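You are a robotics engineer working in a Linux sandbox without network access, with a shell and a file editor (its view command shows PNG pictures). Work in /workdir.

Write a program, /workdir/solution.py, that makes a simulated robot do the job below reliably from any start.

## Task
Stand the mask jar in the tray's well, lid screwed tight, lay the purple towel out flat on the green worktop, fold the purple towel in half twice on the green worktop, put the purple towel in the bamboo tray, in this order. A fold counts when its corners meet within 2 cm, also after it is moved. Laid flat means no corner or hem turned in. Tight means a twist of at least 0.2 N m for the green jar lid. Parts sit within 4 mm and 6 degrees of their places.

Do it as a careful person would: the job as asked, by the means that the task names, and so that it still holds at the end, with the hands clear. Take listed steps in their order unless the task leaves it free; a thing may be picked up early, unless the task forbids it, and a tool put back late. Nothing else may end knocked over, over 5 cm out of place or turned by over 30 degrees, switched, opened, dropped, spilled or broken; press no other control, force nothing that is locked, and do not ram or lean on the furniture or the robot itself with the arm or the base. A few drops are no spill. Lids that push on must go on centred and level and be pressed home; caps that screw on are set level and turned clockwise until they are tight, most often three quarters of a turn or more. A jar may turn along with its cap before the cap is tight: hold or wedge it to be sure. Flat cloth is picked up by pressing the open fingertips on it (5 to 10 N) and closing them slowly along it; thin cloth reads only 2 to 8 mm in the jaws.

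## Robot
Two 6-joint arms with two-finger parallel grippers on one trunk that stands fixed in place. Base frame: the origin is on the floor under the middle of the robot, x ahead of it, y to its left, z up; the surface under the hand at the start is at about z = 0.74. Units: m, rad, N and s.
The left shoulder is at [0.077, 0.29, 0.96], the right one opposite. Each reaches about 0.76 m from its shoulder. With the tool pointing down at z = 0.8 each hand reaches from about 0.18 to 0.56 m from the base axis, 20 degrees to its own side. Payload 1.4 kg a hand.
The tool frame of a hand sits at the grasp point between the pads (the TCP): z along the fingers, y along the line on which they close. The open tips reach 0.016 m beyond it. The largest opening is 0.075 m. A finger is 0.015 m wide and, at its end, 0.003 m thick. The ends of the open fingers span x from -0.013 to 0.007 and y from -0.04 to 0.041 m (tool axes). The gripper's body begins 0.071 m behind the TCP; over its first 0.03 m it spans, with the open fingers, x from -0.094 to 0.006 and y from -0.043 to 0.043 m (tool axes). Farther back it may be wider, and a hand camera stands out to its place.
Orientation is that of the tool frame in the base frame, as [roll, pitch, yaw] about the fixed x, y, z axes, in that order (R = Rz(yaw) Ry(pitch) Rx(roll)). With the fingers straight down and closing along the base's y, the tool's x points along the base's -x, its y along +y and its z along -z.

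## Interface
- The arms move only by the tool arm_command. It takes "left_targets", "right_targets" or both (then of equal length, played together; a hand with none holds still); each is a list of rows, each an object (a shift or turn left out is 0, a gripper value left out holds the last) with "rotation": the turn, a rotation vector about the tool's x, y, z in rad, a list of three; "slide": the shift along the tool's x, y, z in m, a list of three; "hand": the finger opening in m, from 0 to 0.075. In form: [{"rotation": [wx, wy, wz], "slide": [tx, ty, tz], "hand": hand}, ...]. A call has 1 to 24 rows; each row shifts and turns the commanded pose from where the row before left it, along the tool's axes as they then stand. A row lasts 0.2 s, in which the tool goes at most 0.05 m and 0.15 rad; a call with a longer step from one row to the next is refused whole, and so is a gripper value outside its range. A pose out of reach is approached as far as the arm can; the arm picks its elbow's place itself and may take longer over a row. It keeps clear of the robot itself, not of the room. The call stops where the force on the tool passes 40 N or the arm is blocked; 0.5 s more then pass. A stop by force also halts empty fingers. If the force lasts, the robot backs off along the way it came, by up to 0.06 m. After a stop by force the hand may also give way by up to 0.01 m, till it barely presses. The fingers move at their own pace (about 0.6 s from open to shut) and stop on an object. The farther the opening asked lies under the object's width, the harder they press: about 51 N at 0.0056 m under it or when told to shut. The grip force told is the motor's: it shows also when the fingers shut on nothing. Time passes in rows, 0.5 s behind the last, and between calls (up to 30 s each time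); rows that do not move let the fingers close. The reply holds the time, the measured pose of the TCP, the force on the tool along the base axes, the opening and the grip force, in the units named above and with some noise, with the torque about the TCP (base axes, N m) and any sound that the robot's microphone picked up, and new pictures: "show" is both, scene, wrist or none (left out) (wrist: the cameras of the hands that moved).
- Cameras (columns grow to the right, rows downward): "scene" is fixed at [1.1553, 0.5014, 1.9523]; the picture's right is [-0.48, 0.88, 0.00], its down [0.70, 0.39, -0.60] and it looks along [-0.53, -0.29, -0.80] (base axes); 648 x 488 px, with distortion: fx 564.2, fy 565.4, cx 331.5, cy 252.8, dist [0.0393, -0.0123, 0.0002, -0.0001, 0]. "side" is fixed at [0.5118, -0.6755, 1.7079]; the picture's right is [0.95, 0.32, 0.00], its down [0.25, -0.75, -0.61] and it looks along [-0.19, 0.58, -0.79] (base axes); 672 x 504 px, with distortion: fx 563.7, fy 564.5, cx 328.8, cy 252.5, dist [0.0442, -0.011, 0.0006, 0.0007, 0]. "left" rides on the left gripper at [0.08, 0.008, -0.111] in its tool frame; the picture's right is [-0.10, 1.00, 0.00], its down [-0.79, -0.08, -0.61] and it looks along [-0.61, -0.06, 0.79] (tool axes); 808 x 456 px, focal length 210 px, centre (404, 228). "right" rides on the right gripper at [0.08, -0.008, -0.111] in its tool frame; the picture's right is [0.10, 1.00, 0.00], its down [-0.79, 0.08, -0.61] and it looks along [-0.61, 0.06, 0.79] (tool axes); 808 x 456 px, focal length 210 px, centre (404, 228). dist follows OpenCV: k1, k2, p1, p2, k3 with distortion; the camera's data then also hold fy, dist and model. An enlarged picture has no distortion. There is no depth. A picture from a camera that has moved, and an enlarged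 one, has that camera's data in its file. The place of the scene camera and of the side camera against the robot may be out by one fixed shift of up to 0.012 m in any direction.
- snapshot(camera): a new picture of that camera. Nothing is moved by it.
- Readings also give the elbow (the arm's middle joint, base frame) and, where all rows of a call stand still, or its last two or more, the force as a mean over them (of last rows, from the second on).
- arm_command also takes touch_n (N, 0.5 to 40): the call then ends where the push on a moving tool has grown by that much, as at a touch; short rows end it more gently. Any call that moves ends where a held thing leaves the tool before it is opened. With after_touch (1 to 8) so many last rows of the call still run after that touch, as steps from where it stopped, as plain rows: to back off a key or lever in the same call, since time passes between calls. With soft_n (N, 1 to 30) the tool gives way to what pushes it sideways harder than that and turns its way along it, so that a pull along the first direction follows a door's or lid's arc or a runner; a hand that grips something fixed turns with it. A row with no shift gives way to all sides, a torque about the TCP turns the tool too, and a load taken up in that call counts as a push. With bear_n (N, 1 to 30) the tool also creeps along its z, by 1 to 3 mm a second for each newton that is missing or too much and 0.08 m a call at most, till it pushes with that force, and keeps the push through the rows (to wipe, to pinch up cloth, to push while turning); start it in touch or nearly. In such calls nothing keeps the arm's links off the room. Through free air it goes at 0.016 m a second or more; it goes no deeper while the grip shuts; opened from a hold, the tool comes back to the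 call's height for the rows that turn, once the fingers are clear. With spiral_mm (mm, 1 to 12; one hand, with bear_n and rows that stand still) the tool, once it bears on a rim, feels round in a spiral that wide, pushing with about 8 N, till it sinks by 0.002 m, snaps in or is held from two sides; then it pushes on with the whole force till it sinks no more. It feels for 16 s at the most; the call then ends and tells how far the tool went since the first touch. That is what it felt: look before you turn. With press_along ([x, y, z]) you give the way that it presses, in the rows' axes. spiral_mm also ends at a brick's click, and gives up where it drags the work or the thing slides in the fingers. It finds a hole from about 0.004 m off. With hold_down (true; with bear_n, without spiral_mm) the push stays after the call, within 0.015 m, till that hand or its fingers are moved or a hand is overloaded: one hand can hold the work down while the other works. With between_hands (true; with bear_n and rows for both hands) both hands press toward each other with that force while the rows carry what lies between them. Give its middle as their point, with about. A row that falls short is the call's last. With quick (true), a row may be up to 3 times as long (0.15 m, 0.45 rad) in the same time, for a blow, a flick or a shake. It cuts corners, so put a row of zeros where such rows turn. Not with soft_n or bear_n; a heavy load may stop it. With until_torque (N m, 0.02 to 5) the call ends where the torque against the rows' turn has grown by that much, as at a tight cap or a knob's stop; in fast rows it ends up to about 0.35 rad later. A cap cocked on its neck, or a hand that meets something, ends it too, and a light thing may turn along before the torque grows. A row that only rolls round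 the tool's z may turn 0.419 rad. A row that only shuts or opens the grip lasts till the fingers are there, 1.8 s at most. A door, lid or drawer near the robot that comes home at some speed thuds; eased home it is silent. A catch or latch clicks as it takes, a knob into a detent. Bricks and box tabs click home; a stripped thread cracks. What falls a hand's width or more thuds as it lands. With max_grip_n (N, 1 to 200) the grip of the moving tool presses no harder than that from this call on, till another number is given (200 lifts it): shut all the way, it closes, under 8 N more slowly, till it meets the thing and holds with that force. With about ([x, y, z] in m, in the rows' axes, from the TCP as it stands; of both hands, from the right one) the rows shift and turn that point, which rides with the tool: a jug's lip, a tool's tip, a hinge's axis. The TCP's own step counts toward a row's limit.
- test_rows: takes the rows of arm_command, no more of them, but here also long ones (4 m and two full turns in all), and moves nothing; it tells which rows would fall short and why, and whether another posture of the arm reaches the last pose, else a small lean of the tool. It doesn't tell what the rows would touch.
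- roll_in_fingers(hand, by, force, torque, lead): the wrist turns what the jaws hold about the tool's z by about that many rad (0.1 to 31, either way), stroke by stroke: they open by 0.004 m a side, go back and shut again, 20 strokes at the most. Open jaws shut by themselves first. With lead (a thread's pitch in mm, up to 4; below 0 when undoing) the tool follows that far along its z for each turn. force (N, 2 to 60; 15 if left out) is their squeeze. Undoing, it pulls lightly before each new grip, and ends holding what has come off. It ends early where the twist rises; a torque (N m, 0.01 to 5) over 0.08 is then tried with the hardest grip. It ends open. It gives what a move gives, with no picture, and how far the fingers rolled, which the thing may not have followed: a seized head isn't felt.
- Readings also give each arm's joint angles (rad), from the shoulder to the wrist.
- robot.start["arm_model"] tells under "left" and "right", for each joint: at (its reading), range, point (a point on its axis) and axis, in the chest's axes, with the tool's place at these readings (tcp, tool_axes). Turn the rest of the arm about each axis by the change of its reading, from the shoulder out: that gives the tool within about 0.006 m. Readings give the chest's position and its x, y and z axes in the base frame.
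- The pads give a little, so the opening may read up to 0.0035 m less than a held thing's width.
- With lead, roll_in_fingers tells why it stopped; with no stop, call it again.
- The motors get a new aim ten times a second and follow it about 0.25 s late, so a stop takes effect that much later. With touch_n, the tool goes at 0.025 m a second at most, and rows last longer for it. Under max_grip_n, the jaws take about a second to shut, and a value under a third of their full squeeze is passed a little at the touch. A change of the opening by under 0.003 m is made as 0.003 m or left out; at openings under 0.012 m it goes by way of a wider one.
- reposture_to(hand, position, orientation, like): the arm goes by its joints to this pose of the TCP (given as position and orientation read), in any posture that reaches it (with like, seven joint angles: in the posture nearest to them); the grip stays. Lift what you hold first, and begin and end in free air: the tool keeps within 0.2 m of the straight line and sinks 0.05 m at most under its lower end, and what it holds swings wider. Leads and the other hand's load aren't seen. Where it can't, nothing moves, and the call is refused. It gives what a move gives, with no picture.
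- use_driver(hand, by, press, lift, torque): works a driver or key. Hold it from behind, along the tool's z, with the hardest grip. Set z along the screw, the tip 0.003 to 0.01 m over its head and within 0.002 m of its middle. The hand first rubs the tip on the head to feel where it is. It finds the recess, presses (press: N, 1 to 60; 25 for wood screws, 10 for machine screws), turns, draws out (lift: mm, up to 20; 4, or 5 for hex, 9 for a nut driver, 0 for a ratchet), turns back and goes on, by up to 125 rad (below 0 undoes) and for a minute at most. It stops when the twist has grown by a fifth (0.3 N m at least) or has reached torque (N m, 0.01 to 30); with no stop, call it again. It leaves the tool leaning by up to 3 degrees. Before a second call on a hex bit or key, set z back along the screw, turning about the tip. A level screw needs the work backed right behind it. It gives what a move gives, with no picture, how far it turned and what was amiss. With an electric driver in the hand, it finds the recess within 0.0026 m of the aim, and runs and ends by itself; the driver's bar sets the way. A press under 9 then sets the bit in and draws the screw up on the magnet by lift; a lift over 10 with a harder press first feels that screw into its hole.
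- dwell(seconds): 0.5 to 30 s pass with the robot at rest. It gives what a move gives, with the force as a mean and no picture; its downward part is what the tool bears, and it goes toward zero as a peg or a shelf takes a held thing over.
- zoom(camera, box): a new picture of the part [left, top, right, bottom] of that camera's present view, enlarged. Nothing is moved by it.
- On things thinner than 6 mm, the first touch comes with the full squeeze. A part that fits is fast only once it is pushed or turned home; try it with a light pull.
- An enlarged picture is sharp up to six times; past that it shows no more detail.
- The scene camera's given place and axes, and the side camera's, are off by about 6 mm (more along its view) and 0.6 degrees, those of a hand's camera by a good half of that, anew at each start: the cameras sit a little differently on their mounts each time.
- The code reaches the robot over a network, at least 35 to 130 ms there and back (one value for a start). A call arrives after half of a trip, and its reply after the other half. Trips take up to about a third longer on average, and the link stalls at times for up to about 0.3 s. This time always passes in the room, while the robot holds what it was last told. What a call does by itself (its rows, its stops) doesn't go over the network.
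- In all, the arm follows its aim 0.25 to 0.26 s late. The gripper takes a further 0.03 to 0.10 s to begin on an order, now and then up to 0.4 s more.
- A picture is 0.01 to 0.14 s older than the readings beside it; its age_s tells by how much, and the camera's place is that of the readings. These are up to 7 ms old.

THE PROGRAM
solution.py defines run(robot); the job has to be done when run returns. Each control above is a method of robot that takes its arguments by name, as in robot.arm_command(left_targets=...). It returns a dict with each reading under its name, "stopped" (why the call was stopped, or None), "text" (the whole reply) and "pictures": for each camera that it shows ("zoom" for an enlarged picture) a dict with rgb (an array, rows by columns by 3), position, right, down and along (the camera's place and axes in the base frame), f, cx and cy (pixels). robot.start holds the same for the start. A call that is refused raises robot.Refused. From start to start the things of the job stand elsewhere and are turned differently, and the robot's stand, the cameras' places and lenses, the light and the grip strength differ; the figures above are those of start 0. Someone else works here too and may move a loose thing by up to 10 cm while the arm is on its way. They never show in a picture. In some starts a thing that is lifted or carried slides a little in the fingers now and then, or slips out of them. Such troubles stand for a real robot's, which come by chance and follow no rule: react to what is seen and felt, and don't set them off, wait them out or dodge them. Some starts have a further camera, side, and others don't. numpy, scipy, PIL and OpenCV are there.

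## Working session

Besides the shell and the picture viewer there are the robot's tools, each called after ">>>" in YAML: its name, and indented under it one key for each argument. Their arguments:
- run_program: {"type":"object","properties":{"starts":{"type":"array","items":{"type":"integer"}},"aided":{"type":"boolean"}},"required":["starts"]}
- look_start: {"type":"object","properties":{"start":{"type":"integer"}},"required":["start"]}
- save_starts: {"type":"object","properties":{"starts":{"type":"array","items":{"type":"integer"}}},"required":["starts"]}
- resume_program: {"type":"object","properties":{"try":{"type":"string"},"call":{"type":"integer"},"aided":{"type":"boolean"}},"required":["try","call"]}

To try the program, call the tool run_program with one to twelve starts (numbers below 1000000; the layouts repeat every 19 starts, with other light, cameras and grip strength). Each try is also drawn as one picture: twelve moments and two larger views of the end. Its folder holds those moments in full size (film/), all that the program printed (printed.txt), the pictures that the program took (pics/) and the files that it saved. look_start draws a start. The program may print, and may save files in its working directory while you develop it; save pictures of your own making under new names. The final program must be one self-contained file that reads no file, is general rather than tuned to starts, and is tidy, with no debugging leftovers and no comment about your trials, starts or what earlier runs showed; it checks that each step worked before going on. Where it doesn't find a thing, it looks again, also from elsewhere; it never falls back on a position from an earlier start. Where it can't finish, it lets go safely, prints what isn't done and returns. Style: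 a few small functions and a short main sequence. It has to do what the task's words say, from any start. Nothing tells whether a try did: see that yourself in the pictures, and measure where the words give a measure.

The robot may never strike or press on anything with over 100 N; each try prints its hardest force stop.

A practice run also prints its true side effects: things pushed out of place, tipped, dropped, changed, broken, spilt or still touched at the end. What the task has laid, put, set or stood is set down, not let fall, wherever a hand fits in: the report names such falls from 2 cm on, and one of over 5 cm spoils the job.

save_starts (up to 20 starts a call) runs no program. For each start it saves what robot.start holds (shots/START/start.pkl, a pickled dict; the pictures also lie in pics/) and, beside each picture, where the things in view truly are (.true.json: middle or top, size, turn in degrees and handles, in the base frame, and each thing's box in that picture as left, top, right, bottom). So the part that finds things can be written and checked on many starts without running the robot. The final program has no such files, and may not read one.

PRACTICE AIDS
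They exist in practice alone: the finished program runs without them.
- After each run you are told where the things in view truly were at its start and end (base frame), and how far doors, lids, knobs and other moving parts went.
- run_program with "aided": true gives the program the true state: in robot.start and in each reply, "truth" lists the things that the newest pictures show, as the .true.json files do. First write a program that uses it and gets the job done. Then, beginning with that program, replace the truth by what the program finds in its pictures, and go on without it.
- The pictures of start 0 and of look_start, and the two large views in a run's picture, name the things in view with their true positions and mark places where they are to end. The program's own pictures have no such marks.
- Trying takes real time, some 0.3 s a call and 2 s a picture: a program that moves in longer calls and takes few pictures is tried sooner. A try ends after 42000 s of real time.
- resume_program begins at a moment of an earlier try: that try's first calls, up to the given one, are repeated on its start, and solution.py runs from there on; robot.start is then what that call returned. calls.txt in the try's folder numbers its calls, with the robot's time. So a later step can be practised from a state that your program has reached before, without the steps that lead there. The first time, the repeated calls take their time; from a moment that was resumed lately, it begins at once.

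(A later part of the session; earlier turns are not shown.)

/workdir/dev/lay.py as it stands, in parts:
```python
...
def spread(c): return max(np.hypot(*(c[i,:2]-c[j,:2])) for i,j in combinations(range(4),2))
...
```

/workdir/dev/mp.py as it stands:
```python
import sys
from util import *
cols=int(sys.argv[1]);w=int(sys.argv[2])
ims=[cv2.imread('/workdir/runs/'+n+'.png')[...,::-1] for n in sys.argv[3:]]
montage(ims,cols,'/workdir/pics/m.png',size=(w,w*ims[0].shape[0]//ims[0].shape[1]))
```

>>> run_program:
  starts: [314,317,318,319,320,321,322,323,324,325,326,327]
  aided: true

```text
start 314: the program ran to its end; ended at 1413 s after 759 calls; force stops 0; side effects: none; picture: runs/131_start314/film.png
truly, at the start (base frame, m): mask jar middle [0.444, 0.243, 0.764], turned 123.0 degrees; green jar lid middle [0.353, 0.292, 0.747], turned 148.0 degrees; purple towel middle [0.441, 0.039, 0.766], its own corners [[0.352, 0.016, 0.743], [0.477, -0.083, 0.743], [0.558, 0.067, 0.755], [0.346, 0.032, 0.777]], 25% lying open; green worktop top [0.535, -0.012, 0.74], turned -90.0 degrees; tray top [0.401, -0.348, 0.745], turned -90.0 degrees; compact lid middle [0.405, 0.57, 0.814], turned to -0.0 degrees (shut 0.0, open 115.0); blush compact middle [0.405, 0.57, 0.805], turned -90.0 degrees; stray mascara middle [0.495, 0.63, 0.86], turned 0.0 degrees; tester wipe middle [0.504, 0.517, 0.804], its own corners [[0.473, 0.55, 0.803], [0.475, 0.49, 0.803], [0.535, 0.484, 0.803], [0.533, 0.544, 0.803]], 100% lying open; tester brush middle [0.438, 0.687, 0.808], turned 86.0 degrees; bamboo tray middle [0.437, -0.348, 0.753], turned -90.0 degrees; tester brush middle [0.438, 0.727, 0.808], turned 86.0 degrees; glass cloth middle [0.638, 0.588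, 0.803], its own corners [[0.559, 0.66, 0.804], [0.567, 0.512, 0.803], [0.714, 0.517, 0.803], [0.706, 0.665, 0.803]], 100% lying open
truly, at the end (base frame, m): mask jar middle [0.571, -0.349, 0.769], turned -1.0 degrees; green jar lid middle [0.571, -0.349, 0.791], turned 155.0 degrees; purple towel middle [0.407, -0.327, 0.757], its own corners [[0.311, -0.266, 0.772], [0.299, -0.262, 0.759], [0.305, -0.262, 0.753], [0.315, -0.262, 0.749]], 27% lying open; green worktop top [0.535, -0.012, 0.74], turned -90.0 degrees; tray top [0.401, -0.349, 0.745], turned -90.0 degrees; compact lid middle [0.405, 0.57, 0.814], turned to -0.0 degrees (shut 0.0, open 115.0); blush compact middle [0.405, 0.57, 0.805], turned -90.0 degrees; bamboo tray middle [0.438, -0.349, 0.753], turned -90.0 degrees; tester wipe middle [0.504, 0.517, 0.804], its own corners [[0.473, 0.55, 0.803], [0.475, 0.49, 0.803], [0.535, 0.484, 0.803], [0.533, 0.544, 0.803]], 100% lying open; pink scent flask middle [0.375, -0.633, 0.774], turned -85.0 degrees; stray mascara middle [0.495, 0.63, 0.86], turned 0.0 degrees; tester brush middle [0.438, 0.687, 0.808], turned 86.0 degrees; purple scent flask middle [0.391, -0.703, 0.774], turned -87.0 degrees; atomiser pump middle [0.525, -0.653, 0.782], turned -90.0 degrees; tester brush middle [0.438, 0.727, 0.808], turned 86.0 degrees; atomiser pump middle [0.525, -0.703, 0.782], turned -90.0 degrees
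truly, parts that move: compact lid turns from 0 (shut) to 115 (open) degrees: -0 at the start, -0 to -0 on the way, -0 at the end
Trying again: the fingers missed the towel
The corners don't meet closely enough: the towel is folded anew.

start 317: the program ran to its end; ended at 979 s after 595 calls; force stops 0; side effects: none; picture: runs/131_start317/film.png
truly, at the start (base frame, m): mask jar middle [0.328, 0.376, 0.764], turned -78.0 degrees; green jar lid middle [0.495, 0.354, 0.747], turned 57.0 degrees; purple towel middle [0.368, 0.01, 0.766], its own corners [[0.296, -0.061, 0.743], [0.461, -0.083, 0.743], [0.45, 0.109, 0.743], [0.284, -0.035, 0.769]], 26% lying open; green worktop top [0.435, -0.012, 0.74], turned -90.0 degrees; tray top [0.301, -0.348, 0.745], turned -90.0 degrees; bamboo tray middle [0.337, -0.348, 0.753], turned -90.0 degrees; tester wipe middle [0.404, 0.517, 0.804], its own corners [[0.373, 0.55, 0.803], [0.375, 0.49, 0.803], [0.435, 0.484, 0.803], [0.433, 0.544, 0.803]], 100% lying open; compact lid middle [0.305, 0.57, 0.814], turned to -0.0 degrees (shut 0.0, open 115.0)
truly, at the end (base frame, m): mask jar middle [0.47, -0.344, 0.769], turned 84.0 degrees; green jar lid middle [0.47, -0.344, 0.79], turned -38.0 degrees; purple towel middle [0.303, -0.32, 0.758], its own corners [[0.197, -0.261, 0.756], [0.206, -0.256, 0.752], [0.201, -0.263, 0.77], [0.189, -0.263, 0.763]], 26% lying open; green worktop top [0.435, -0.012, 0.74], turned -90.0 degrees; tray top [0.3, -0.343, 0.745], turned -90.0 degrees; compact lid middle [0.305, 0.57, 0.814], turned to -0.0 degrees (shut 0.0, open 115.0); tester wipe middle [0.404, 0.517, 0.804], its own corners [[0.373, 0.55, 0.803], [0.375, 0.49, 0.803], [0.435, 0.484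, 0.803], [0.433, 0.544, 0.803]], 100% lying open; blush compact middle [0.305, 0.57, 0.805], turned -90.0 degrees; bamboo tray middle [0.336, -0.343, 0.753], turned -90.0 degrees; stray mascara middle [0.395, 0.63, 0.86], turned 0.0 degrees; pink scent flask middle [0.275, -0.633, 0.774], turned -85.0 degrees; tester brush middle [0.338, 0.687, 0.808], turned 86.0 degrees; atomiser pump middle [0.425, -0.653, 0.782], turned -90.0 degrees; glass cloth middle [0.538, 0.588, 0.803], its own corners [[0.459, 0.66, 0.804], [0.467, 0.512, 0.803], [0.614, 0.517, 0.803], [0.606, 0.665, 0.803]], 100% lying open; purple scent flask middle [0.291, -0.703, 0.774], turned -87.0 degrees; tester brush middle [0.338, 0.727, 0.808], turned 86.0 degrees
truly, parts that move: compact lid turns from 0 (shut) to 115 (open) degrees: -0 at the start, -0 to -0 on the way, -0 at the end

start 318: the program ran to its end; ended at 1043 s after 599 calls; force stops 0; side effects: none; picture: runs/131_start318/film.png
truly, at the start (base frame, m): mask jar middle [0.506, 0.336, 0.764], turned 11.0 degrees; green jar lid middle [0.432, 0.227, 0.747], turned -24.0 degrees; purple towel middle [0.466, 0.062, 0.762], its own corners [[0.374, 0.005, 0.743], [0.54, -0.039, 0.743], [0.602, 0.11, 0.743], [0.375, 0.006, 0.769]], 27% lying open; green worktop top [0.535, -0.012, 0.74], turned -90.0 degrees; tray top [0.401, -0.348, 0.745], turned -90.0 degrees; compact lid middle [0.405, 0.57, 0.814], turned to -0.0 degrees (shut 0.0, open 115.0); blush compact middle [0.405, 0.57, 0.805], turned -90.0 degrees; tester wipe middle [0.504, 0.517, 0.804], its own corners [[0.473, 0.55, 0.803], [0.475, 0.49, 0.803], [0.535, 0.484, 0.803], [0.533, 0.544, 0.803]], 100% lying open; stray mascara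 middle [0.495, 0.63, 0.86], turned 0.0 degrees; tester brush middle [0.438, 0.687, 0.808], turned 86.0 degrees; bamboo tray middle [0.437, -0.348, 0.753], turned -90.0 degrees; tester brush middle [0.438, 0.727, 0.808], turned 86.0 degrees; glass cloth middle [0.638, 0.588, 0.803], its own corners [[0.559, 0.66, 0.804], [0.567, 0.512, 0.803], [0.714, 0.517, 0.803], [0.706, 0.665, 0.803]], 100% lying open
truly, at the end (base frame, m): mask jar middle [0.571, -0.346, 0.769], turned 142.0 degrees; green jar lid middle [0.571, -0.346, 0.792], turned -7.0 degrees; purple towel middle [0.397, -0.322, 0.758], its own corners [[0.287, -0.267, 0.754], [0.296, -0.257, 0.767], [0.301, -0.263, 0.768], [0.288, -0.264, 0.763]], 25% lying open; green worktop top [0.535, -0.012, 0.74], turned -90.0 degrees; tray top [0.401, -0.345, 0.745], turned -90.0 degrees; compact lid middle [0.405, 0.57, 0.814], turned to -0.0 degrees (shut 0.0, open 115.0); blush compact middle [0.405, 0.57, 0.805], turned -90.0 degrees; bamboo tray middle [0.437, -0.345, 0.753], turned -90.0 degrees; tester wipe middle [0.504, 0.517, 0.804], its own corners [[0.473, 0.55, 0.803], [0.475, 0.49, 0.803], [0.535, 0.484, 0.803], [0.533, 0.544, 0.803]], 100% lying open; pink scent flask middle [0.375, -0.633, 0.774], turned -85.0 degrees; stray mascara middle [0.495, 0.63, 0.86], turned 0.0 degrees; tester brush middle [0.438, 0.687, 0.808], turned 86.0 degrees; purple scent flask middle [0.391, -0.703, 0.774], turned -87.0 degrees; tester brush middle [0.438, 0.727, 0.808], turned 86.0 degrees; atomiser pump middle [0.525, -0.653, 0.782], turned -90.0 degrees; atomiser pump middle [0.525, -0.703, 0.782], turned -90.0 degrees
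truly, parts that move: compact lid turns from 0 (shut) to 115 (open) degrees: -0 at the start, -0 to -0 on the way, -0 at the end; shaker cup turns from 0 (shut) to 360 (open) degrees: -0 at the start, -0 to -0 on the way, -0 at the end
The corners don't meet closely enough: the towel is folded anew.
Trying again: the towel was lost on the way
Trying again: a hand was stopped on its way
Trying again: the towel was lost on the way

start 319: the program ran to its end; ended at 1613 s after 884 calls; force stops 0; side effects: none; picture: runs/131_start319/film.png
truly, at the start (base frame, m): mask jar middle [0.674, 0.35, 0.764], turned -63.0 degrees; green jar lid middle [0.506, 0.318, 0.747], turned 99.0 degrees; purple towel middle [0.498, 0.033, 0.764], its own corners [[0.412, 0.013, 0.743], [0.532, -0.09, 0.743], [0.633, 0.034, 0.759], [0.398, 0.012, 0.777]], 27% lying open; tray top [0.401, -0.298, 0.745], turned -90.0 degrees; compact lid middle [0.405, 0.62, 0.814], turned to -0.0 degrees (shut 0.0, open 115.0); blush compact middle [0.405, 0.62, 0.805], turned -90.0 degrees; tester wipe middle [0.504, 0.567, 0.804], its own corners [[0.473, 0.6, 0.803], [0.475, 0.54, 0.803], [0.535, 0.534, 0.803], [0.533, 0.594, 0.803]], 100% lying open; stray mascara middle [0.495, 0.68, 0.86], turned 0.0 degrees; tester brush middle [0.438, 0.737, 0.808], turned 86.0 degrees; bamboo tray middle [0.437, -0.298, 0.753], turned -90.0 degrees; tester brush middle [0.438, 0.777, 0.808], turned 86.0 degrees
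truly, at the end (base frame, m): mask jar middle [0.57, -0.299, 0.769], turned 1.0 degrees; green jar lid middle [0.57, -0.299, 0.792], turned 100.0 degrees; purple towel middle [0.404, -0.275, 0.759], its own corners [[0.294, -0.217, 0.767], [0.31, -0.219, 0.781], [0.308, -0.213, 0.748], [0.305, -0.214, 0.764]], 25% lying open; green worktop top [0.535, 0.038, 0.74], turned -90.0 degrees; tray top [0.4, -0.3, 0.745], turned -90.0 degrees; pink scent flask middle [0.375, -0.583, 0.774], turned -85.0 degrees; compact lid middle [0.405, 0.62, 0.814], turned to -0.0 degrees (shut 0.0, open 115.0); blush compact middle [0.405, 0.62, 0.805], turned -90.0 degrees; bamboo tray middle [0.437, -0.3, 0.753], turned -90.0 degrees; tester wipe middle [0.504, 0.567, 0.804], its own corners [[0.473, 0.6, 0.803], [0.475, 0.54, 0.803], [0.535, 0.534, 0.803], [0.533, 0.594, 0.803]], 100% lying open; purple scent flask middle [0.391, -0.653, 0.774], turned -87.0 degrees; atomiser pump middle [0.525, -0.603, 0.782], turned -90.0 degrees; stray mascara middle [0.495, 0.68, 0.86], turned 0.0 degrees; atomiser pump middle [0.525, -0.653, 0.782], turned -90.0 degrees; teal scent flask middle [0.383, -0.722, 0.774], turned -97.0 degrees; pump holder middle [0.525, -0.653, 0.769], turned -90.0 degrees
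truly, parts that move: compact lid turns from 0 (shut) to 115 (open) degrees: -0 at the start, -0 to -0 on the way, -0 at the end; shaker cup turns from 0 (shut) to 360 (open) degrees: -0 at the start, -0 to -0 on the way, -0 at the end
Trying again: the fingers missed the towel
Trying again: the towel was not found
Trying again: the towel was lost on the way
The corners have come apart: the towel is folded anew.

start 320: the program ran to its end; ended at 1905 s after 947 calls; force stops 0; side effects: none; picture: runs/131_start320/film.png
truly, at the start (base frame, m): mask jar middle [0.365, 0.344, 0.764], turned -161.0 degrees; green jar lid middle [0.238, 0.479, 0.747], turned -127.0 degrees; purple towel middle [0.407, 0.213, 0.765], its own corners [[0.326, 0.16, 0.743], [0.48, 0.102, 0.743], [0.52, 0.29, 0.743], [0.307, 0.196, 0.777]], 27% lying open; green worktop top [0.435, 0.088, 0.74], turned -90.0 degrees; tray top [0.301, -0.248, 0.745], turned -90.0 degrees; bamboo tray middle [0.337, -0.248, 0.753], turned -90.0 degrees; tester wipe middle [0.404, 0.617, 0.804], its own corners [[0.373, 0.65, 0.803], [0.375, 0.59, 0.803], [0.435, 0.584, 0.803], [0.433, 0.644, 0.803]], 100% lying open
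truly, at the end (base frame, m): mask jar middle [0.471, -0.249, 0.769], turned 75.0 degrees; green jar lid middle [0.471, -0.249, 0.79], turned -150.0 degrees; purple towel middle [0.3, -0.226, 0.759], its own corners [[0.194, -0.167, 0.753], [0.196, -0.164, 0.748], [0.205, -0.163, 0.768], [0.199, -0.163, 0.763]], 23% lying open; green worktop top [0.435, 0.088, 0.74], turned -90.0 degrees; tray top [0.3, -0.249, 0.745], turned -90.0 degrees; pink scent flask middle [0.275, -0.533, 0.774], turned -85.0 degrees; atomiser pump middle [0.425, -0.553, 0.782], turned -90.0 degrees; purple scent flask middle [0.291, -0.603, 0.774], turned -87.0 degrees; tester wipe middle [0.404, 0.617, 0.804], its own corners [[0.373, 0.65, 0.803], [0.375, 0.59, 0.803], [0.435, 0.584, 0.803], [0.433, 0.644, 0.803]], 100% lying open; bamboo tray middle [0.337, -0.249, 0.753], turned -90.0 degrees; atomiser pump middle [0.425, -0.603, 0.782], turned -90.0 degrees; compact lid middle [0.305, 0.67, 0.814], turned to -0.0 degrees (shut 0.0, open 115.0); blush compact middle [0.305, 0.67, 0.805], turned -90.0 degrees; pump holder middle [0.425, -0.603, 0.769], turned -90.0 degrees; teal scent flask middle [0.283, -0.672, 0.774], turned -97.0 degrees; atomiser pump middle [0.425, -0.653, 0.782], turned -90.0 degrees
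truly, parts that move: compact lid turns from 0 (shut) to 115 (open) degrees: -0 at the start, -0 to -0 on the way, -0 at the end

start 321: the program ran to its end; ended at 1001 s after 590 calls; force stops 0; side effects: none; picture: runs/131_start321/film.png
truly, at the start (base frame, m): mask jar middle [0.545, 0.267, 0.764], turned -86.0 degrees; green jar lid middle [0.253, 0.324, 0.747], turned 68.0 degrees; purple towel middle [0.439, 0.132, 0.765], its own corners [[0.364, 0.059, 0.743], [0.528, 0.044, 0.743], [0.533, 0.218, 0.766], [0.354, 0.078, 0.773]], 26% lying open; green worktop top [0.435, 0.038, 0.74], turned -90.0 degrees; tray top [0.301, -0.298, 0.745], turned -90.0 degrees; compact lid middle [0.305, 0.62, 0.814], turned to -0.0 degrees (shut 0.0, open 115.0); blush compact middle [0.305, 0.62, 0.805], turned -90.0 degrees; tester wipe middle [0.404, 0.567, 0.804], its own corners [[0.373, 0.6, 0.803], [0.375, 0.54, 0.803], [0.435, 0.534, 0.803], [0.433, 0.594, 0.803]], 100% lying open; stray mascara middle [0.395, 0.68, 0.86], turned 0.0 degrees; tester brush middle [0.338, 0.737, 0.808], turned 86.0 degrees; bamboo tray middle [0.337, -0.298, 0.753], turned -90.0 degrees; tester brush middle [0.338, 0.777, 0.808], turned 86.0 degrees; glass cloth middle [0.538, 0.638, 0.803], its own corners [[0.459, 0.71, 0.804], [0.467, 0.562, 0.803], [0.614, 0.567, 0.803], [0.606, 0.715, 0.803]], 100% lying open
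truly, at the end (base frame, m): mask jar middle [0.47, -0.299, 0.769], turned -176.0 degrees; green jar lid middle [0.47, -0.299, 0.79], turned 68.0 degrees; purple towel middle [0.3, -0.276, 0.757], its own corners [[0.191, -0.214, 0.754], [0.193, -0.217, 0.748], [0.205, -0.206, 0.771], [0.194, -0.214, 0.759]], 26% lying open; green worktop top [0.435, 0.038, 0.74], turned -90.0 degrees; tray top [0.3, -0.3, 0.745], turned -90.0 degrees; tester wipe middle [0.404, 0.567, 0.804], its own corners [[0.373, 0.6, 0.803], [0.375, 0.54, 0.803], [0.435, 0.534, 0.803], [0.433, 0.594, 0.803]], 100% lying open; bamboo tray middle [0.337, -0.3, 0.753], turned -90.0 degrees; compact lid middle [0.305, 0.62, 0.814], turned to -0.0 degrees (shut 0.0, open 115.0); pink scent flask middle [0.275, -0.583, 0.774], turned -85.0 degrees; blush compact middle [0.305, 0.62, 0.805], turned -90.0 degrees; atomiser pump middle [0.425, -0.603, 0.782], turned -90.0 degrees; stray mascara middle [0.395, 0.68, 0.86], turned 0.0 degrees; purple scent flask middle [0.291, -0.653, 0.774], turned -87.0 degrees; atomiser pump middle [0.425, -0.653, 0.782], turned -90.0 degrees; pump holder middle [0.425, -0.653, 0.769], turned -90.0 degrees; atomiser pump middle [0.425, -0.703, 0.782], turned -90.0 degrees
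truly, parts that move: compact lid turns from 0 (shut) to 115 (open) degrees: -0 at the start, -0 to -0 on the way, -0 at the end; shaker cup turns from 0 (shut) to 360 (open) degrees: -0 at the start, -0 to -0 on the way, -0 at the end
Trying again: the jar isn't where it was seen

start 322: the program ran to its end; ended at 1838 s after 958 calls; force stops 0; side effects: none; picture: runs/131_start322/film.png
truly, at the start (base frame, m): mask jar middle [0.497, 0.258, 0.764], turned 128.0 degrees; green jar lid middle [0.583, 0.413, 0.747], turned -122.0 degrees; purple towel middle [0.464, 0.122, 0.765], its own corners [[0.378, 0.099, 0.743], [0.499, -0.004, 0.743], [0.568, 0.149, 0.743], [0.366, 0.103, 0.778]], 26% lying open; green worktop top [0.435, 0.038, 0.74], turned -90.0 degrees; tray top [0.301, -0.298, 0.745], turned -90.0 degrees; compact lid middle [0.305, 0.62, 0.814], turned to -0.0 degrees (shut 0.0, open 115.0); blush compact middle [0.305, 0.62, 0.805], turned -90.0 degrees; tester wipe middle [0.404, 0.567, 0.804], its own corners [[0.373, 0.6, 0.803], [0.375, 0.54, 0.803], [0.435, 0.534, 0.803], [0.433, 0.594, 0.803]], 100% lying open; stray mascara middle [0.395, 0.68, 0.86], turned 0.0 degrees; tester brush middle [0.338, 0.737, 0.808], turned 86.0 degrees; bamboo tray middle [0.337, -0.298, 0.753], turned -90.0 degrees; tester brush middle [0.338, 0.777, 0.808], turned 86.0 degrees; glass cloth middle [0.538, 0.638, 0.803], its own corners [[0.459, 0.71, 0.804], [0.467, 0.562, 0.803], [0.614, 0.567, 0.803], [0.606, 0.715, 0.803]], 100% lying open
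truly, at the end (base frame, m): mask jar middle [0.469, -0.303, 0.769], turned -8.0 degrees; green jar lid middle [0.469, -0.303, 0.791], turned -129.0 degrees; purple towel middle [0.304, -0.289, 0.758], its own corners [[0.21, -0.224, 0.748], [0.203, -0.226, 0.753], [0.196, -0.229, 0.757], [0.2, -0.229, 0.772]], 26% lying open; green worktop top [0.435, 0.038, 0.74], turned -90.0 degrees; tray top [0.3, -0.309, 0.745], turned -88.0 degrees; bamboo tray middle [0.336, -0.308, 0.753], turned -88.0 degrees; tester wipe middle [0.404, 0.567, 0.804], its own corners [[0.373, 0.6, 0.803], [0.375, 0.54, 0.803], [0.435, 0.534, 0.803], [0.433, 0.594, 0.803]], 100% lying open; pink scent flask middle [0.275, -0.583, 0.774], turned -85.0 degrees; compact lid middle [0.305, 0.62, 0.814], turned to -0.0 degrees (shut 0.0, open 115.0); blush compact middle [0.305, 0.62, 0.805], turned -90.0 degrees; atomiser pump middle [0.425, -0.603, 0.782], turned -90.0 degrees; purple scent flask middle [0.291, -0.653, 0.774], turned -87.0 degrees; stray mascara middle [0.395, 0.68, 0.86], turned 0.0 degrees; atomiser pump middle [0.425, -0.653, 0.782], turned -90.0 degrees; pump holder middle [0.425, -0.653, 0.769], turned -90.0 degrees; atomiser pump middle [0.425, -0.703, 0.782], turned -90.0 degrees
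truly, parts that move: compact lid turns from 0 (shut) to 115 (open) degrees: -0 at the start, -0 to -0 on the way, -0 at the end; shaker cup turns from 0 (shut) to 360 (open) degrees: -0 at the start, -0 to -0 on the way, -0 at the end
Trying again: the fingers missed the towel
The corners don't meet closely enough: the towel is folded anew.
Trying again: a hand was stopped over the towel
Trying again: a hand was stopped over the towel
The corners have come apart: the towel is folded anew.

start 323: the program ran to its end; ended at 1604 s after 912 calls; force stops 0; side effects: none; picture: runs/131_start323/film.png
truly, at the start (base frame, m): mask jar middle [0.412, 0.37, 0.764], turned 0.0 degrees; green jar lid middle [0.506, 0.371, 0.747], turned 146.0 degrees; purple towel middle [0.357, 0.093, 0.764], its own corners [[0.27, 0.072, 0.743], [0.391, -0.031, 0.743], [0.471, 0.134, 0.743], [0.257, 0.111, 0.765]], 26% lying open; green worktop top [0.435, -0.012, 0.74], turned -90.0 degrees; tray top [0.301, -0.348, 0.745], turned -90.0 degrees; bamboo tray middle [0.337, -0.348, 0.753], turned -90.0 degrees
truly, at the end (base frame, m): mask jar middle [0.47, -0.348, 0.769], turned -122.0 degrees; green jar lid middle [0.47, -0.348, 0.791], turned -160.0 degrees; purple towel middle [0.301, -0.324, 0.759], its own corners [[0.198, -0.267, 0.748], [0.232, -0.261, 0.748], [0.208, -0.256, 0.771], [0.196, -0.264, 0.754]], 26% lying open; green worktop top [0.435, -0.012, 0.74], turned -90.0 degrees; tray top [0.3, -0.348, 0.745], turned -90.0 degrees; compact lid middle [0.305, 0.57, 0.814], turned to -0.0 degrees (shut 0.0, open 115.0); blush compact middle [0.305, 0.57, 0.805], turned -90.0 degrees; tester wipe middle [0.404, 0.517, 0.804],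 its own corners [[0.373, 0.55, 0.803], [0.375, 0.49, 0.803], [0.435, 0.484, 0.803], [0.433, 0.544, 0.803]], 100% lying open; bamboo tray middle [0.337, -0.348, 0.753], turned -90.0 degrees; stray mascara middle [0.395, 0.63, 0.86], turned 0.0 degrees; pink scent flask middle [0.275, -0.633, 0.774], turned -85.0 degrees; tester brush middle [0.338, 0.687, 0.808], turned 86.0 degrees; atomiser pump middle [0.425, -0.653, 0.782], turned -90.0 degrees; purple scent flask middle [0.291, -0.703, 0.774], turned -87.0 degrees; glass cloth middle [0.538, 0.588, 0.803], its own corners [[0.459, 0.66, 0.804], [0.467, 0.512, 0.803], [0.614, 0.517, 0.803], [0.606, 0.665, 0.803]], 100% lying open; tester brush middle [0.338, 0.727, 0.808], turned 86.0 degrees
truly, parts that move: compact lid turns from 0 (shut) to 115 (open) degrees: -0 at the start, -0 to -0 on the way, -0 at the end
The corners don't meet closely enough: the towel is folded anew.
The corners don't meet closely enough: the towel is folded anew.
The corners don't meet closely enough: the towel is folded anew.

start 324: the program ran to its end; ended at 997 s after 570 calls; force stops 0; side effects: none; picture: runs/131_start324/film.png
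truly, at the start (base frame, m): mask jar middle [0.62, 0.358, 0.764], turned 161.0 degrees; green jar lid middle [0.433, 0.34, 0.747], turned 95.0 degrees; purple towel middle [0.547, 0.082, 0.763], its own corners [[0.455, 0.028, 0.743], [0.62, -0.02, 0.743], [0.675, 0.13, 0.743], [0.455, 0.035, 0.776]], 27% lying open; green worktop top [0.585, 0.038, 0.74], turned -90.0 degrees; tray top [0.451, -0.298, 0.745], turned -90.0 degrees; compact lid middle [0.455, 0.62, 0.814], turned to -0.0 degrees (shut 0.0, open 115.0); blush compact middle [0.455, 0.62, 0.805], turned -90.0 degrees; tester wipe middle [0.554, 0.567, 0.804], its own corners [[0.523, 0.6, 0.803], [0.525, 0.54, 0.803], [0.585, 0.534, 0.803], [0.583, 0.594, 0.803]], 100% lying open; stray mascara middle [0.545, 0.68, 0.86], turned 0.0 degrees; tester brush middle [0.488, 0.737, 0.808], turned 86.0 degrees; bamboo tray middle [0.487, -0.298, 0.753], turned -90.0 degrees; tester brush middle [0.488, 0.777, 0.808], turned 86.0 degrees
truly, at the end (base frame, m): mask jar middle [0.622, -0.298, 0.769], turned 15.0 degrees; green jar lid middle [0.622, -0.298, 0.791], turned 112.0 degrees; purple towel middle [0.464, -0.275, 0.758], its own corners [[0.366, -0.213, 0.766], [0.358, -0.213, 0.761], [0.354, -0.218, 0.754], [0.366, -0.212, 0.748]], 27% lying open; green worktop top [0.585, 0.038, 0.74], turned -90.0 degrees; tray top [0.451, -0.299, 0.745], turned -90.0 degrees; pink scent flask middle [0.425, -0.583, 0.774], turned -85.0 degrees; compact lid middle [0.455, 0.62, 0.814], turned to -0.0 degrees (shut 0.0, open 115.0); blush compact middle [0.455, 0.62, 0.805], turned -90.0 degrees; bamboo tray middle [0.488, -0.299, 0.753], turned -90.0 degrees; tester wipe middle [0.554, 0.567, 0.804],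 its own corners [[0.523, 0.6, 0.803], [0.525, 0.54, 0.803], [0.585, 0.534, 0.803], [0.583, 0.594, 0.803]], 100% lying open; purple scent flask middle [0.441, -0.653, 0.774], turned -87.0 degrees; stray mascara middle [0.545, 0.68, 0.86], turned 0.0 degrees; atomiser pump middle [0.575, -0.603, 0.782], turned -90.0 degrees; teal scent flask middle [0.433, -0.722, 0.774], turned -97.0 degrees; atomiser pump middle [0.575, -0.653, 0.782], turned -90.0 degrees; tester brush middle [0.488, 0.737, 0.808], turned 86.0 degrees
truly, parts that move: compact lid turns from 0 (shut) to 115 (open) degrees: -0 at the start, -0 to -0 on the way, -0 at the end
The corners don't meet closely enough: the towel is folded anew.

start 325: the program ran to its end; ended at 1387 s after 785 calls; force stops 0; side effects: none; picture: runs/131_start325/film.png
truly, at the start (base frame, m): mask jar middle [0.554, 0.383, 0.764], turned -53.0 degrees; green jar lid middle [0.461, 0.219, 0.747], turned -75.0 degrees; purple towel middle [0.354, 0.099, 0.764], its own corners [[0.278, 0.022, 0.743], [0.45, 0.011, 0.743], [0.445, 0.189, 0.754], [0.276, 0.038, 0.772]], 27% lying open; green worktop top [0.435, -0.012, 0.74], turned -90.0 degrees; tray top [0.301, -0.348, 0.745], turned -90.0 degrees; compact lid middle [0.305, 0.57, 0.814], turned to -0.0 degrees (shut 0.0, open 115.0); blush compact middle [0.305, 0.57, 0.805], turned -90.0 degrees; tester wipe middle [0.404, 0.517, 0.804], its own corners [[0.373, 0.55, 0.803], [0.375, 0.49, 0.803], [0.435, 0.484, 0.803], [0.433, 0.544, 0.803]], 100% lying open; stray mascara middle [0.395, 0.63, 0.86], turned 0.0 degrees; tester brush middle [0.338, 0.687, 0.808], turned 86.0 degrees; bamboo tray middle [0.337, -0.348, 0.753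], turned -90.0 degrees; tester brush middle [0.338, 0.727, 0.808], turned 86.0 degrees; glass cloth middle [0.538, 0.588, 0.803], its own corners [[0.459, 0.66, 0.804], [0.467, 0.512, 0.803], [0.614, 0.517, 0.803], [0.606, 0.665, 0.803]], 100% lying open
truly, at the end (base frame, m): mask jar middle [0.47, -0.341, 0.769], turned -159.0 degrees; green jar lid middle [0.47, -0.341, 0.79], turned -117.0 degrees; purple towel middle [0.304, -0.312, 0.759], its own corners [[0.21, -0.255, 0.766], [0.222, -0.244, 0.775], [0.198, -0.25, 0.769], [0.209, -0.255, 0.76]], 25% lying open; green worktop top [0.435, -0.012, 0.74], turned -90.0 degrees; tray top [0.3, -0.339, 0.745], turned -91.0 degrees; compact lid middle [0.305, 0.57, 0.814], turned to -0.0 degrees (shut 0.0, open 115.0); blush compact middle [0.305, 0.57, 0.805], turned -90.0 degrees; tester wipe middle [0.404, 0.517, 0.804], its own corners [[0.373, 0.55, 0.803], [0.375, 0.49, 0.803], [0.435, 0.484, 0.803], [0.433, 0.544, 0.803]], 100% lying open; bamboo tray middle [0.336, -0.339, 0.753], turned -91.0 degrees; stray mascara middle [0.395, 0.63, 0.86], turned 0.0 degrees; pink scent flask middle [0.275, -0.633, 0.774], turned -85.0 degrees; tester brush middle [0.338, 0.687, 0.808], turned 86.0 degrees; atomiser pump middle [0.425, -0.653, 0.782], turned -90.0 degrees; glass cloth middle [0.538, 0.588, 0.803], its own corners [[0.459, 0.66, 0.804], [0.467, 0.512, 0.803], [0.614, 0.517, 0.803], [0.606, 0.665, 0.803]], 100% lying open; purple scent flask middle [0.291, -0.703, 0.774], turned -87.0 degrees; tester brush middle [0.338, 0.727, 0.808], turned 86.0 degrees
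truly, parts that move: compact lid turns from 0 (shut) to 115 (open) degrees: -0 at the start, -0 to -0 on the way, -0 at the end
Trying again: the fingers missed the towel
The corners don't meet closely enough: the towel is folded anew.
The corners don't meet closely enough: the towel is folded anew.
Trying again: the fingers missed the towel

start 326: the program ran to its end; ended at 1112 s after 613 calls; force stops 0; side effects: none; picture: runs/131_start326/film.png
truly, at the start (base frame, m): mask jar middle [0.559, 0.282, 0.764], turned 117.0 degrees; green jar lid middle [0.297, 0.427, 0.747], turned 39.0 degrees; purple towel middle [0.525, 0.118, 0.764], its own corners [[0.438, 0.046, 0.743], [0.606, 0.015, 0.743], [0.593, 0.191, 0.762], [0.436, 0.079, 0.773]], 26% lying open; green worktop top [0.535, 0.038, 0.74], turned -90.0 degrees; tray top [0.401, -0.298, 0.745], turned -90.0 degrees; compact lid middle [0.405, 0.62, 0.814], turned to -0.0 degrees (shut 0.0, open 115.0); blush compact middle [0.405, 0.62, 0.805], turned -90.0 degrees; tester wipe middle [0.504, 0.567, 0.804], its own corners [[0.473, 0.6, 0.803], [0.475, 0.54, 0.803], [0.535, 0.534, 0.803], [0.533, 0.594, 0.803]], 100% lying open; stray mascara middle [0.495, 0.68, 0.86], turned 0.0 degrees; tester brush middle [0.438, 0.737, 0.808], turned 86.0 degrees; bamboo tray middle [0.437, -0.298, 0.753], turned -90.0 degrees; tester brush middle [0.438, 0.777, 0.808], turned 86.0 degrees
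truly, at the end (base frame, m): mask jar middle [0.569, -0.294, 0.769], turned -14.0 degrees; green jar lid middle [0.569, -0.294, 0.791], turned 48.0 degrees; purple towel middle [0.403, -0.271, 0.758], its own corners [[0.299, -0.215, 0.754], [0.305, -0.205, 0.748], [0.3, -0.216, 0.766], [0.294, -0.211, 0.759]], 25% lying open; green worktop top [0.535, 0.038, 0.74], turned -90.0 degrees; tray top [0.4, -0.292, 0.745], turned -90.0 degrees; pink scent flask middle [0.375, -0.583, 0.774], turned -85.0 degrees; compact lid middle [0.405, 0.62, 0.814], turned to -0.0 degrees (shut 0.0, open 115.0); blush compact middle [0.405, 0.62, 0.805], turned -90.0 degrees; bamboo tray middle [0.436, -0.293, 0.753], turned -90.0 degrees; tester wipe middle [0.504, 0.567, 0.804], its own corners [[0.473, 0.6, 0.803], [0.475, 0.54, 0.803], [0.535, 0.534, 0.803], [0.533, 0.594, 0.803]], 100% lying open; purple scent flask middle [0.391, -0.653, 0.774], turned -87.0 degrees; stray mascara middle [0.495, 0.68, 0.86], turned 0.0 degrees; atomiser pump middle [0.525, -0.603, 0.782], turned -90.0 degrees; teal scent flask middle [0.383, -0.722, 0.774], turned -97.0 degrees; atomiser pump middle [0.525, -0.653, 0.782], turned -90.0 degrees; tester brush middle [0.438, 0.737, 0.808], turned 86.0 degrees
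truly, parts that move: compact lid turns from 0 (shut) to 115 (open) degrees: -0 at the start, -0 to -0 on the way, -0 at the end

start 327: the program ran to its end; ended at 1324 s after 770 calls; force stops 0; side effects: none; picture: runs/131_start327/film.png
truly, at the start (base frame, m): mask jar middle [0.332, 0.252, 0.764], turned -62.0 degrees; green jar lid middle [0.66, 0.279, 0.747], turned 65.0 degrees; purple towel middle [0.562, 0.068, 0.763], its own corners [[0.467, 0.021, 0.743], [0.619, -0.05, 0.743], [0.712, 0.092, 0.749], [0.469, 0.046, 0.769]], 28% lying open; green worktop top [0.535, -0.012, 0.74], turned -90.0 degrees; tray top [0.401, -0.348, 0.745], turned -90.0 degrees; compact lid middle [0.405, 0.57, 0.814], turned to -0.0 degrees (shut 0.0, open 115.0); blush compact middle [0.405, 0.57, 0.805], turned -90.0 degrees; tester wipe middle [0.504, 0.517, 0.804], its own corners [[0.473, 0.55, 0.803], [0.475, 0.49, 0.803], [0.535, 0.484, 0.803], [0.533, 0.544, 0.803]], 100% lying open; stray mascara middle [0.495, 0.63, 0.86], turned 0.0 degrees; tester brush middle [0.438, 0.687, 0.808], turned 86.0 degrees; bamboo tray middle [0.437, -0.348, 0.753], turned -90.0 degrees; tester brush middle [0.438, 0.727, 0.808], turned 86.0 degrees; glass cloth middle [0.638, 0.588, 0.803], its own corners [[0.559, 0.66, 0.804], [0.567, 0.512, 0.803], [0.714, 0.517, 0.803], [0.706, 0.665, 0.803]], 100% lying open
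truly, at the end (base frame, m): mask jar middle [0.571, -0.348, 0.769], turned 177.0 degrees; green jar lid middle [0.571, -0.348, 0.791], turned 68.0 degrees; purple towel middle [0.403, -0.325, 0.756], its own corners [[0.287, -0.27, 0.759], [0.307, -0.272, 0.768], [0.299, -0.261, 0.748], [0.295, -0.264, 0.756]], 26% lying open; green worktop top [0.535, -0.012, 0.74], turned -90.0 degrees; tray top [0.401, -0.348, 0.745], turned -90.0 degrees; compact lid middle [0.405, 0.57, 0.814], turned to -0.0 degrees (shut 0.0, open 115.0); blush compact middle [0.405, 0.57, 0.805], turned -90.0 degrees; bamboo tray middle [0.437, -0.348, 0.753], turned -90.0 degrees; tester wipe middle [0.504, 0.517, 0.804], its own corners [[0.473, 0.55, 0.803], [0.475, 0.49, 0.803], [0.535, 0.484, 0.803], [0.533, 0.544, 0.803]], 100% lying open; pink scent flask middle [0.375, -0.633, 0.774], turned -85.0 degrees; stray mascara middle [0.495, 0.63, 0.86], turned 0.0 degrees; tester brush middle [0.438, 0.687, 0.808], turned 86.0 degrees; purple scent flask middle [0.391, -0.703, 0.774], turned -87.0 degrees; atomiser pump middle [0.525, -0.653, 0.782], turned -90.0 degrees; tester brush middle [0.438, 0.727, 0.808], turned 86.0 degrees; atomiser pump middle [0.525, -0.703, 0.782], turned -90.0 degrees
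truly, parts that move: compact lid turns from 0 (shut) to 115 (open) degrees: -0 at the start, -0 to -0 on the way, -0 at the end
Trying again: a hand was stopped on its way
The corners have come apart: the towel is folded anew.
The corners don't meet closely enough: the towel is folded anew.
```

```bash
cd /workdir/dev; cat > lay4.py <<'EOF'
import sys,glob,re,numpy as np,ast
from lay import spread
f=lambda v:'(%3d,%3d)'%tuple(v[:2])
def parse(run):
    out=[]
    for d in sorted(glob.glob(f'/workdir/runs/{run}_start*')):
        cur=None
        for l in open(d+'/dev.txt'):
            if 'PARAMS' in l: cur=dict(d=d.split('start')[-1],n=int(l.split()[0]),k=int(l.split()[2]));out.append(cur)
            if cur is None: continue
            m=re.search(r'^(\d+) LAY (\w+) (.*)',l)
            if m: cur[m[2]]=np.array(ast.literal_eval(m[3]),float);cur['n'+m[2]]=int(m[1])
            m=re.search(r'^(\d+) meet (.*)',l)
            if m: cur['meet']=[float(x)*1e3 for x in m[2].split()[:3]]
            if re.search(r'^\d+ stair \[',l): cur['stair']=l.split('stair')[1].strip()
    return out
if __name__=='__main__':
  for c in parse(sys.argv[1]):
    if 'F2' not in c: continue
    print(c['d'],c['nF2'],c['k'],'m %2.0f %2.0f %.1f'%tuple(c['meet']),end=' ')
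    for k in('F2','IN','SQ'):
        if k not in c: continue
        p=c[k];d=p[1:]-p[0]
        if k=='F2': d=np.c_[-d[:,1],d[:,0]]
        print('|',''.join(map(f,d)),'%2d'%spread(p),end=' ')
    print(c.get('nSQ',''),'SH2' if 'SH2' in c else '',c.get('stair',''),c['SQ'][:,2].astype(int) if 'SQ' in c else '')
EOF
python3 lay4.py 131; grep "TOWEL DONE" ../runs/131_*/dev.txt | cut -d/ -f3- | paste - - -
```

```text
314 354 0 m 11 10 4.4 | ( -1,  5)( -5,  8)(  5,  5) 10 | (-31,-24)(-34,-23)(-21,-15) 41 | (-27, -6)(-32, -5)(-19,  3) 32 388  [-14.  -9.] 17 [ 8 12 20 31]
314 565 1 m 15 12 6.8 | (  0, 12)(-12,  4)(  3, 10) 16    
314 722 2 m 16 13 1.1 | ( -8,  7)(-13,  9)(  0,  1) 15 | (-10, -7)(-17, -6)( -4,-14) 18 | (-10,  0)(-16,  0)( -4, -4) 16 756  [-2. -1.] 3 [ 9 13 19 32]
317 276 0 m 15 14 1.1 | ( -6,  6)( -2, 10)( 10,  9) 16 | ( -3,-14)( -3,-15)( 11,-13) 17 | ( -2, -6)( -3, -6)( 11, -5) 14 310  [-2. -3.] 4 [24 15 21 26]
317 558 1 m 14 12 1.8 | ( -3,  1)( -6,  2)(  7, -3) 13 | ( -8,-14)(-16,-19)( -6,-25) 25 | ( -9, -5)(-17, -7)( -5, -7) 18 592  [-18.  -6.] 19 [12 16 23 30]
318 343 0 m 18 15 4.0 | (  2,  9)( -7, 13)( 10,  5) 18    
318 561 1 m 15 10 3.2 | (  1,  4)(  4, 15)( 10, 10) 15 | ( -8,-26)( -7,-22)(  1,-29) 29 | ( -9,-10)( -8, -7)(  5, -7) 14 595  [-10. -13.] 17 [27 14 23 28]
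319 337 0 m  9  9 1.8 | ( -1,  8)( -4,  7)(  5,  4)  9 | ( -2, -2)( -7, -1)(  7,  0) 14 | ( -1,  0)( -6,  0)(  7,  2) 13 371  [-3. -2.] 4 [ 8 14 19 31]
319 582 1 m  9  7 1.0 | ( -5,  4)( -7,  4)( -3, -4)  8 | (-15,-19)(-19,-20)(-14,-26) 29 | (-17,-11)(-23, -9)(-16,-12) 24 616  [-24. -11.] 26 [20 13 19 28]
319 847 2 m 13 11 6.5 | ( -2, 12)(-10,  8)(  2,  1) 13 | (  1,-20)(-12,-25)(  5,-24) 27 | ( -3, -1)(-14, -4)(  2, -6) 16 881  [-11.  -4.] 12 [ 8 24 27 41]
320 316 0 m 12  9 2.2 | ( -4,  8)( -3, 11)(  4,  8) 11 | ( -2, -9)( -3, -9)( 12, -3) 16 | ( -3, -5)( -5, -5)( 11,  0) 16 350  [-12.  -6.] 14 [ 8 15 21 26]
320 910 1 m  9  6 1.2 | ( -2,  2)(  1,  9)(  4,  1)  9 | ( -2, -2)(  2,  5)(  8,  0) 10 | ( -2, -3)(  3,  1)(  9,  1) 11 944  [-9. -7.] 11 [ 8 13 23 28]
321 325 0 m 10  6 1.6 | ( -3, 10)( -6,  8)(  0,  1) 10 | ( -3, -9)( -6,-20)(  2,-16) 20 | ( -4,  0)( -5, -3)(  5,  0) 10 359  [-5. -3.] 6 [ 8 14 20 25]
321 545 1 m 13 12 1.1 | ( -3,  9)(  0,  8)( 10,  9) 13 | ( -1,  3)(  1,  4)( 13,  9) 15 | ( -2,  3)(  1,  3)( 12, 11) 16 587  [-16. -11.] 19 [ 8 14 19 31]
322 400 0 m 17 17 7.6 | (  1, 11)( -7,  5)( 10,  9) 17    
322 673 1 m 14 10 1.7 | ( -6, -1)( -7,  4)(  4, -6) 14 | (-11,-14)(-15,-14)( -6,-22) 22 | (-13, -2)(-17, -4)(-11, -6) 17 707  [-20.  -7.] 21 [26 13 18 30]
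322 912 2 m 11 11 1.5 | ( -6,  0)(-11,  0)( -7, -3) 11 | ( -9,-16)(-15,-18)(-12,-18) 23 | ( -7, -2)(-14, -5)(-10, -5) 14 954  [-5. -3.] 6 [ 8 13 17 32]
323 286 0 m 46 31 10.1 | ( -8, 21)(  7, 42)(-10, 11) 42    
323 471 1 m 23 17 3.4 | (  4,  3)(  9,  3)( 19,-14) 23    
323 686 2 m 22 12 2.4 | ( -4,  8)(  1, 21)(  9, 20) 21    
323 874 3 m  9  9 1.8 | ( -4,  1)( -5,  6)(  5,  6) 10 | (-35,-26)(-37,-23)(-26,-13) 43 | (-34, -6)(-36, -3)(-24,  5) 36 908  [-15. -11.] 19 [ 8  8 14 31]
324 359 0 m 13 13 5.0 | ( -3,  8)(-11,  3)(  1,  5) 12    
324 524 1 m  9  9 1.8 | ( -5,  4)( -2,  4)(  4,  1)  9 | (-12,-21)( -9,-15)( -3,-17) 24 | (-12, -6)( -8, -1)(  0, -1) 13 566 SH2 [-6. -7.] 9 [ 8 14 21 26]
325 393 0 m 10  9 5.7 | ( -5,  1)( -9, -5)( -5, -9) 10    
325 553 1 m 27 16 6.6 | ( -5,  2)( -4,  5)(  6, -1) 11    
325 747 2 m 18 16 0.9 | (  4,  7)(  7, 11)( 17,  9) 19 | ( 12,-11)( 13, -8)( 29, -7) 29 | ( 11, -5)( 12, -5)( 24,  6) 24 781  [-2. -3.] 4 [29 20 26 35]
326 369 0 m  8  5 1.3 | ( -5,  4)( -6, -2)( -2, -3)  7 | ( -4, -4)( -6,-11)(  3, -6) 12 | ( -4, -2)( -5, -6)(  5, -2) 10 403  [-5. -3.] 6 [ 8 13 19 29]
326 576 1 m 14 13 0.7 | ( -9, -6)(-14, -4)(-11, -8) 14 | ( -6,-20)(-10,-18)( -7,-24) 25 | ( -6,-10)(-11, -6)( -5,-11) 12 610  [-12.  -7.] 14 [ 8 14 19 26]
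327 409 0 m  9  9 2.3 | ( -4,  2)( -7,  0)(  2,  1)  9 | ( -7,-24)(-12,-33)(  1,-29) 35 | ( -9, -5)(-14,-12)( -3, -7) 18 451 SH2 [-15. -17.] 23 [34 20 22 29]
327 590 1 m 25 16 1.7 | ( -5,  0)(-12,  3)(  5,-15) 24    
327 732 2 m 15 13 4.0 | ( -7, 10)(-13,  6)(  0,  0) 14 | ( -5, -7)(-13,-16)( 10,-16) 23 | ( -4, -3)(-12, -9)(  8,-11) 20 766  [-13.  -9.] 16 [ 8 16 19 28]
131_start314/dev.txt:390 TOWEL DONE True 1 1	131_start314/dev.txt:758 TOWEL DONE True 3 1	131_start317/dev.txt:312 TOWEL DONE True 1 1
131_start317/dev.txt:594 TOWEL DONE True 2 1	131_start318/dev.txt:597 TOWEL DONE True 2 1	131_start319/dev.txt:373 TOWEL DONE True 1 1
131_start319/dev.txt:883 TOWEL DONE True 3 1	131_start320/dev.txt:352 TOWEL DONE True 1 1	131_start320/dev.txt:946 TOWEL DONE True 2 1
131_start321/dev.txt:361 TOWEL DONE True 1 1	131_start321/dev.txt:589 TOWEL DONE True 2 1	131_start322/dev.txt:956 TOWEL DONE True 3 1
131_start323/dev.txt:910 TOWEL DONE True 4 1	131_start324/dev.txt:568 TOWEL DONE True 2 2	131_start325/dev.txt:783 TOWEL DONE True 3 1
131_start326/dev.txt:405 TOWEL DONE True 1 1	131_start326/dev.txt:612 TOWEL DONE True 2 1	131_start327/dev.txt:768 TOWEL DONE True 3 1
```

```bash
cd /workdir/runs; awk '$1>=354 && $1<=390' 131_start314/dev.txt | grep -v "^  " | cut -c1-150; echo; awk '$1>=874 && $1<=910' 131_start323/dev.txt | grep -v "^  "| cut -c1-150; ls 131_start314 | grep "^[oke]3[5-9]"; ls 131_start323 | grep "^[oke]\(8[789]\|9\)"
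```

```text
354 LAY F2 [[478, 18, 3], [483, 19, 9], [486, 23, 17], [483, 13, 22]]
354 meet 0.01056 0.009576 0.0044 0.75
357 shape 0.273 [[483 13 22] [486 23 17] [483 19 9] [478 18 3]] open 0.27 top 34
357 stow 0.29 [147. 231.] 1.57
363 LAY SH0 [[319, -38, 3], [320, -33, 9], [315, -29, 17], [324, -34, 22]]
366 shape 0.279 [[324 -34 22] [315 -29 17] [320 -33 9] [319 -38 3]] open 0.26 top 32
366 stow 0.23 [154.3 227.5] 0.03491
369 pinch r [391 -139 23] [-0.0 0.22 -0.05] Fz 10.9 gap 13.3
370 drawn r [392 -384 52] [0.04 0.61 -0.09] Fz 0.1 gap 11.3
373 LAY IN [[343, -266, 9], [312, -290, 11], [309, -289, 20], [322, -281, 30]]
376 shape 0.264 [[322 -281 30] [309 -289 20] [312 -290 11] [343 -266 9]] open 0.26 top 49
376 stow -0.001 [165.  223.5] -4.371e-08
381 LAY SH1 [[341, -260, 8], [314, -266, 12], [309, -265, 20], [322, -257, 31]]
384 shape 0.234 [[322 -257 31] [309 -265 20] [314 -266 12] [341 -260 8]] open 0.26 top 42
384 stow -0.0045 [137.8 229.6] 0.03491
387 stair [-14.  -9.] 17
388 LAY SQ [[341, -260, 8], [314, -266, 12], [309, -265, 20], [322, -257, 31]]
390 TOWEL DONE True 1 1

874 LAY F2 [[486, 12, 3], [487, 16, 9], [492, 17, 14], [492, 7, 26]]
874 meet 0.009389 0.009013 0.001808 0.32
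877 shape 0.277 [[487 16 9] [486 12 3] [492 7 26] [493 17 14]] open 0.27 top 33
877 stow 0.28 [149.2 228.9] 1.56
883 LAY SH0 [[223, -39, 3], [219, -37, 9], [219, -31, 14], [228, -33, 25]]
886 shape 0.279 [[219 -37 9] [223 -39 3] [228 -33 25] [219 -31 14]] open 0.27 top 32
886 stow 0.23 [158.7 224.3] 0.06981
889 pinch r [297 -147 23] [0.02 0.21 -0.08] Fz 6.8 gap 11.0
890 drawn r [288 -386 52] [0.05 0.62 -0.09] Fz 0.7 gap 9.9
893 LAY IN [[237, -274, 8], [202, -300, 8], [200, -297, 13], [211, -287, 30]]
896 shape 0.257 [[202 -300 8] [237 -274 8] [211 -287 30] [200 -297 13]] open 0.26 top 50
896 stow -0.01 [151.3 220.6] -0.03491
901 LAY SH1 [[240, -260, 8], [206, -266, 8], [204, -263, 14], [216, -255, 31]]
904 shape 0.217 [[206 -266 8] [240 -260 8] [216 -255 31] [204 -263 14]] open 0.26 top 45
904 stow -0.015 [130.2 223.8] -0.03491
907 stair [-15. -11.] 19
908 LAY SQ [[240, -260, 8], [206, -266, 8], [204, -263, 14], [216, -255, 31]]
910 TOWEL DONE True 4 1
e390.png
k387.png
k387.view
o357.png
o366.png
o376.png
o384.png
o395.png
e910.png
k907.png
k907.view
o877.png
o886.png
o896.png
o904.png
```

```bash
cd /workdir/dev; python3 mp.py 2 800 131_start314/k387 131_start323/k907 131_start325/k780 131_start327/k765; cp ../pics/m.png ../pics/m2.png; python3 mp.py 2 700 131_start314/e390 131_start323/e910 131_start325/e783 131_start327/e768
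```

```text
(no output)
```

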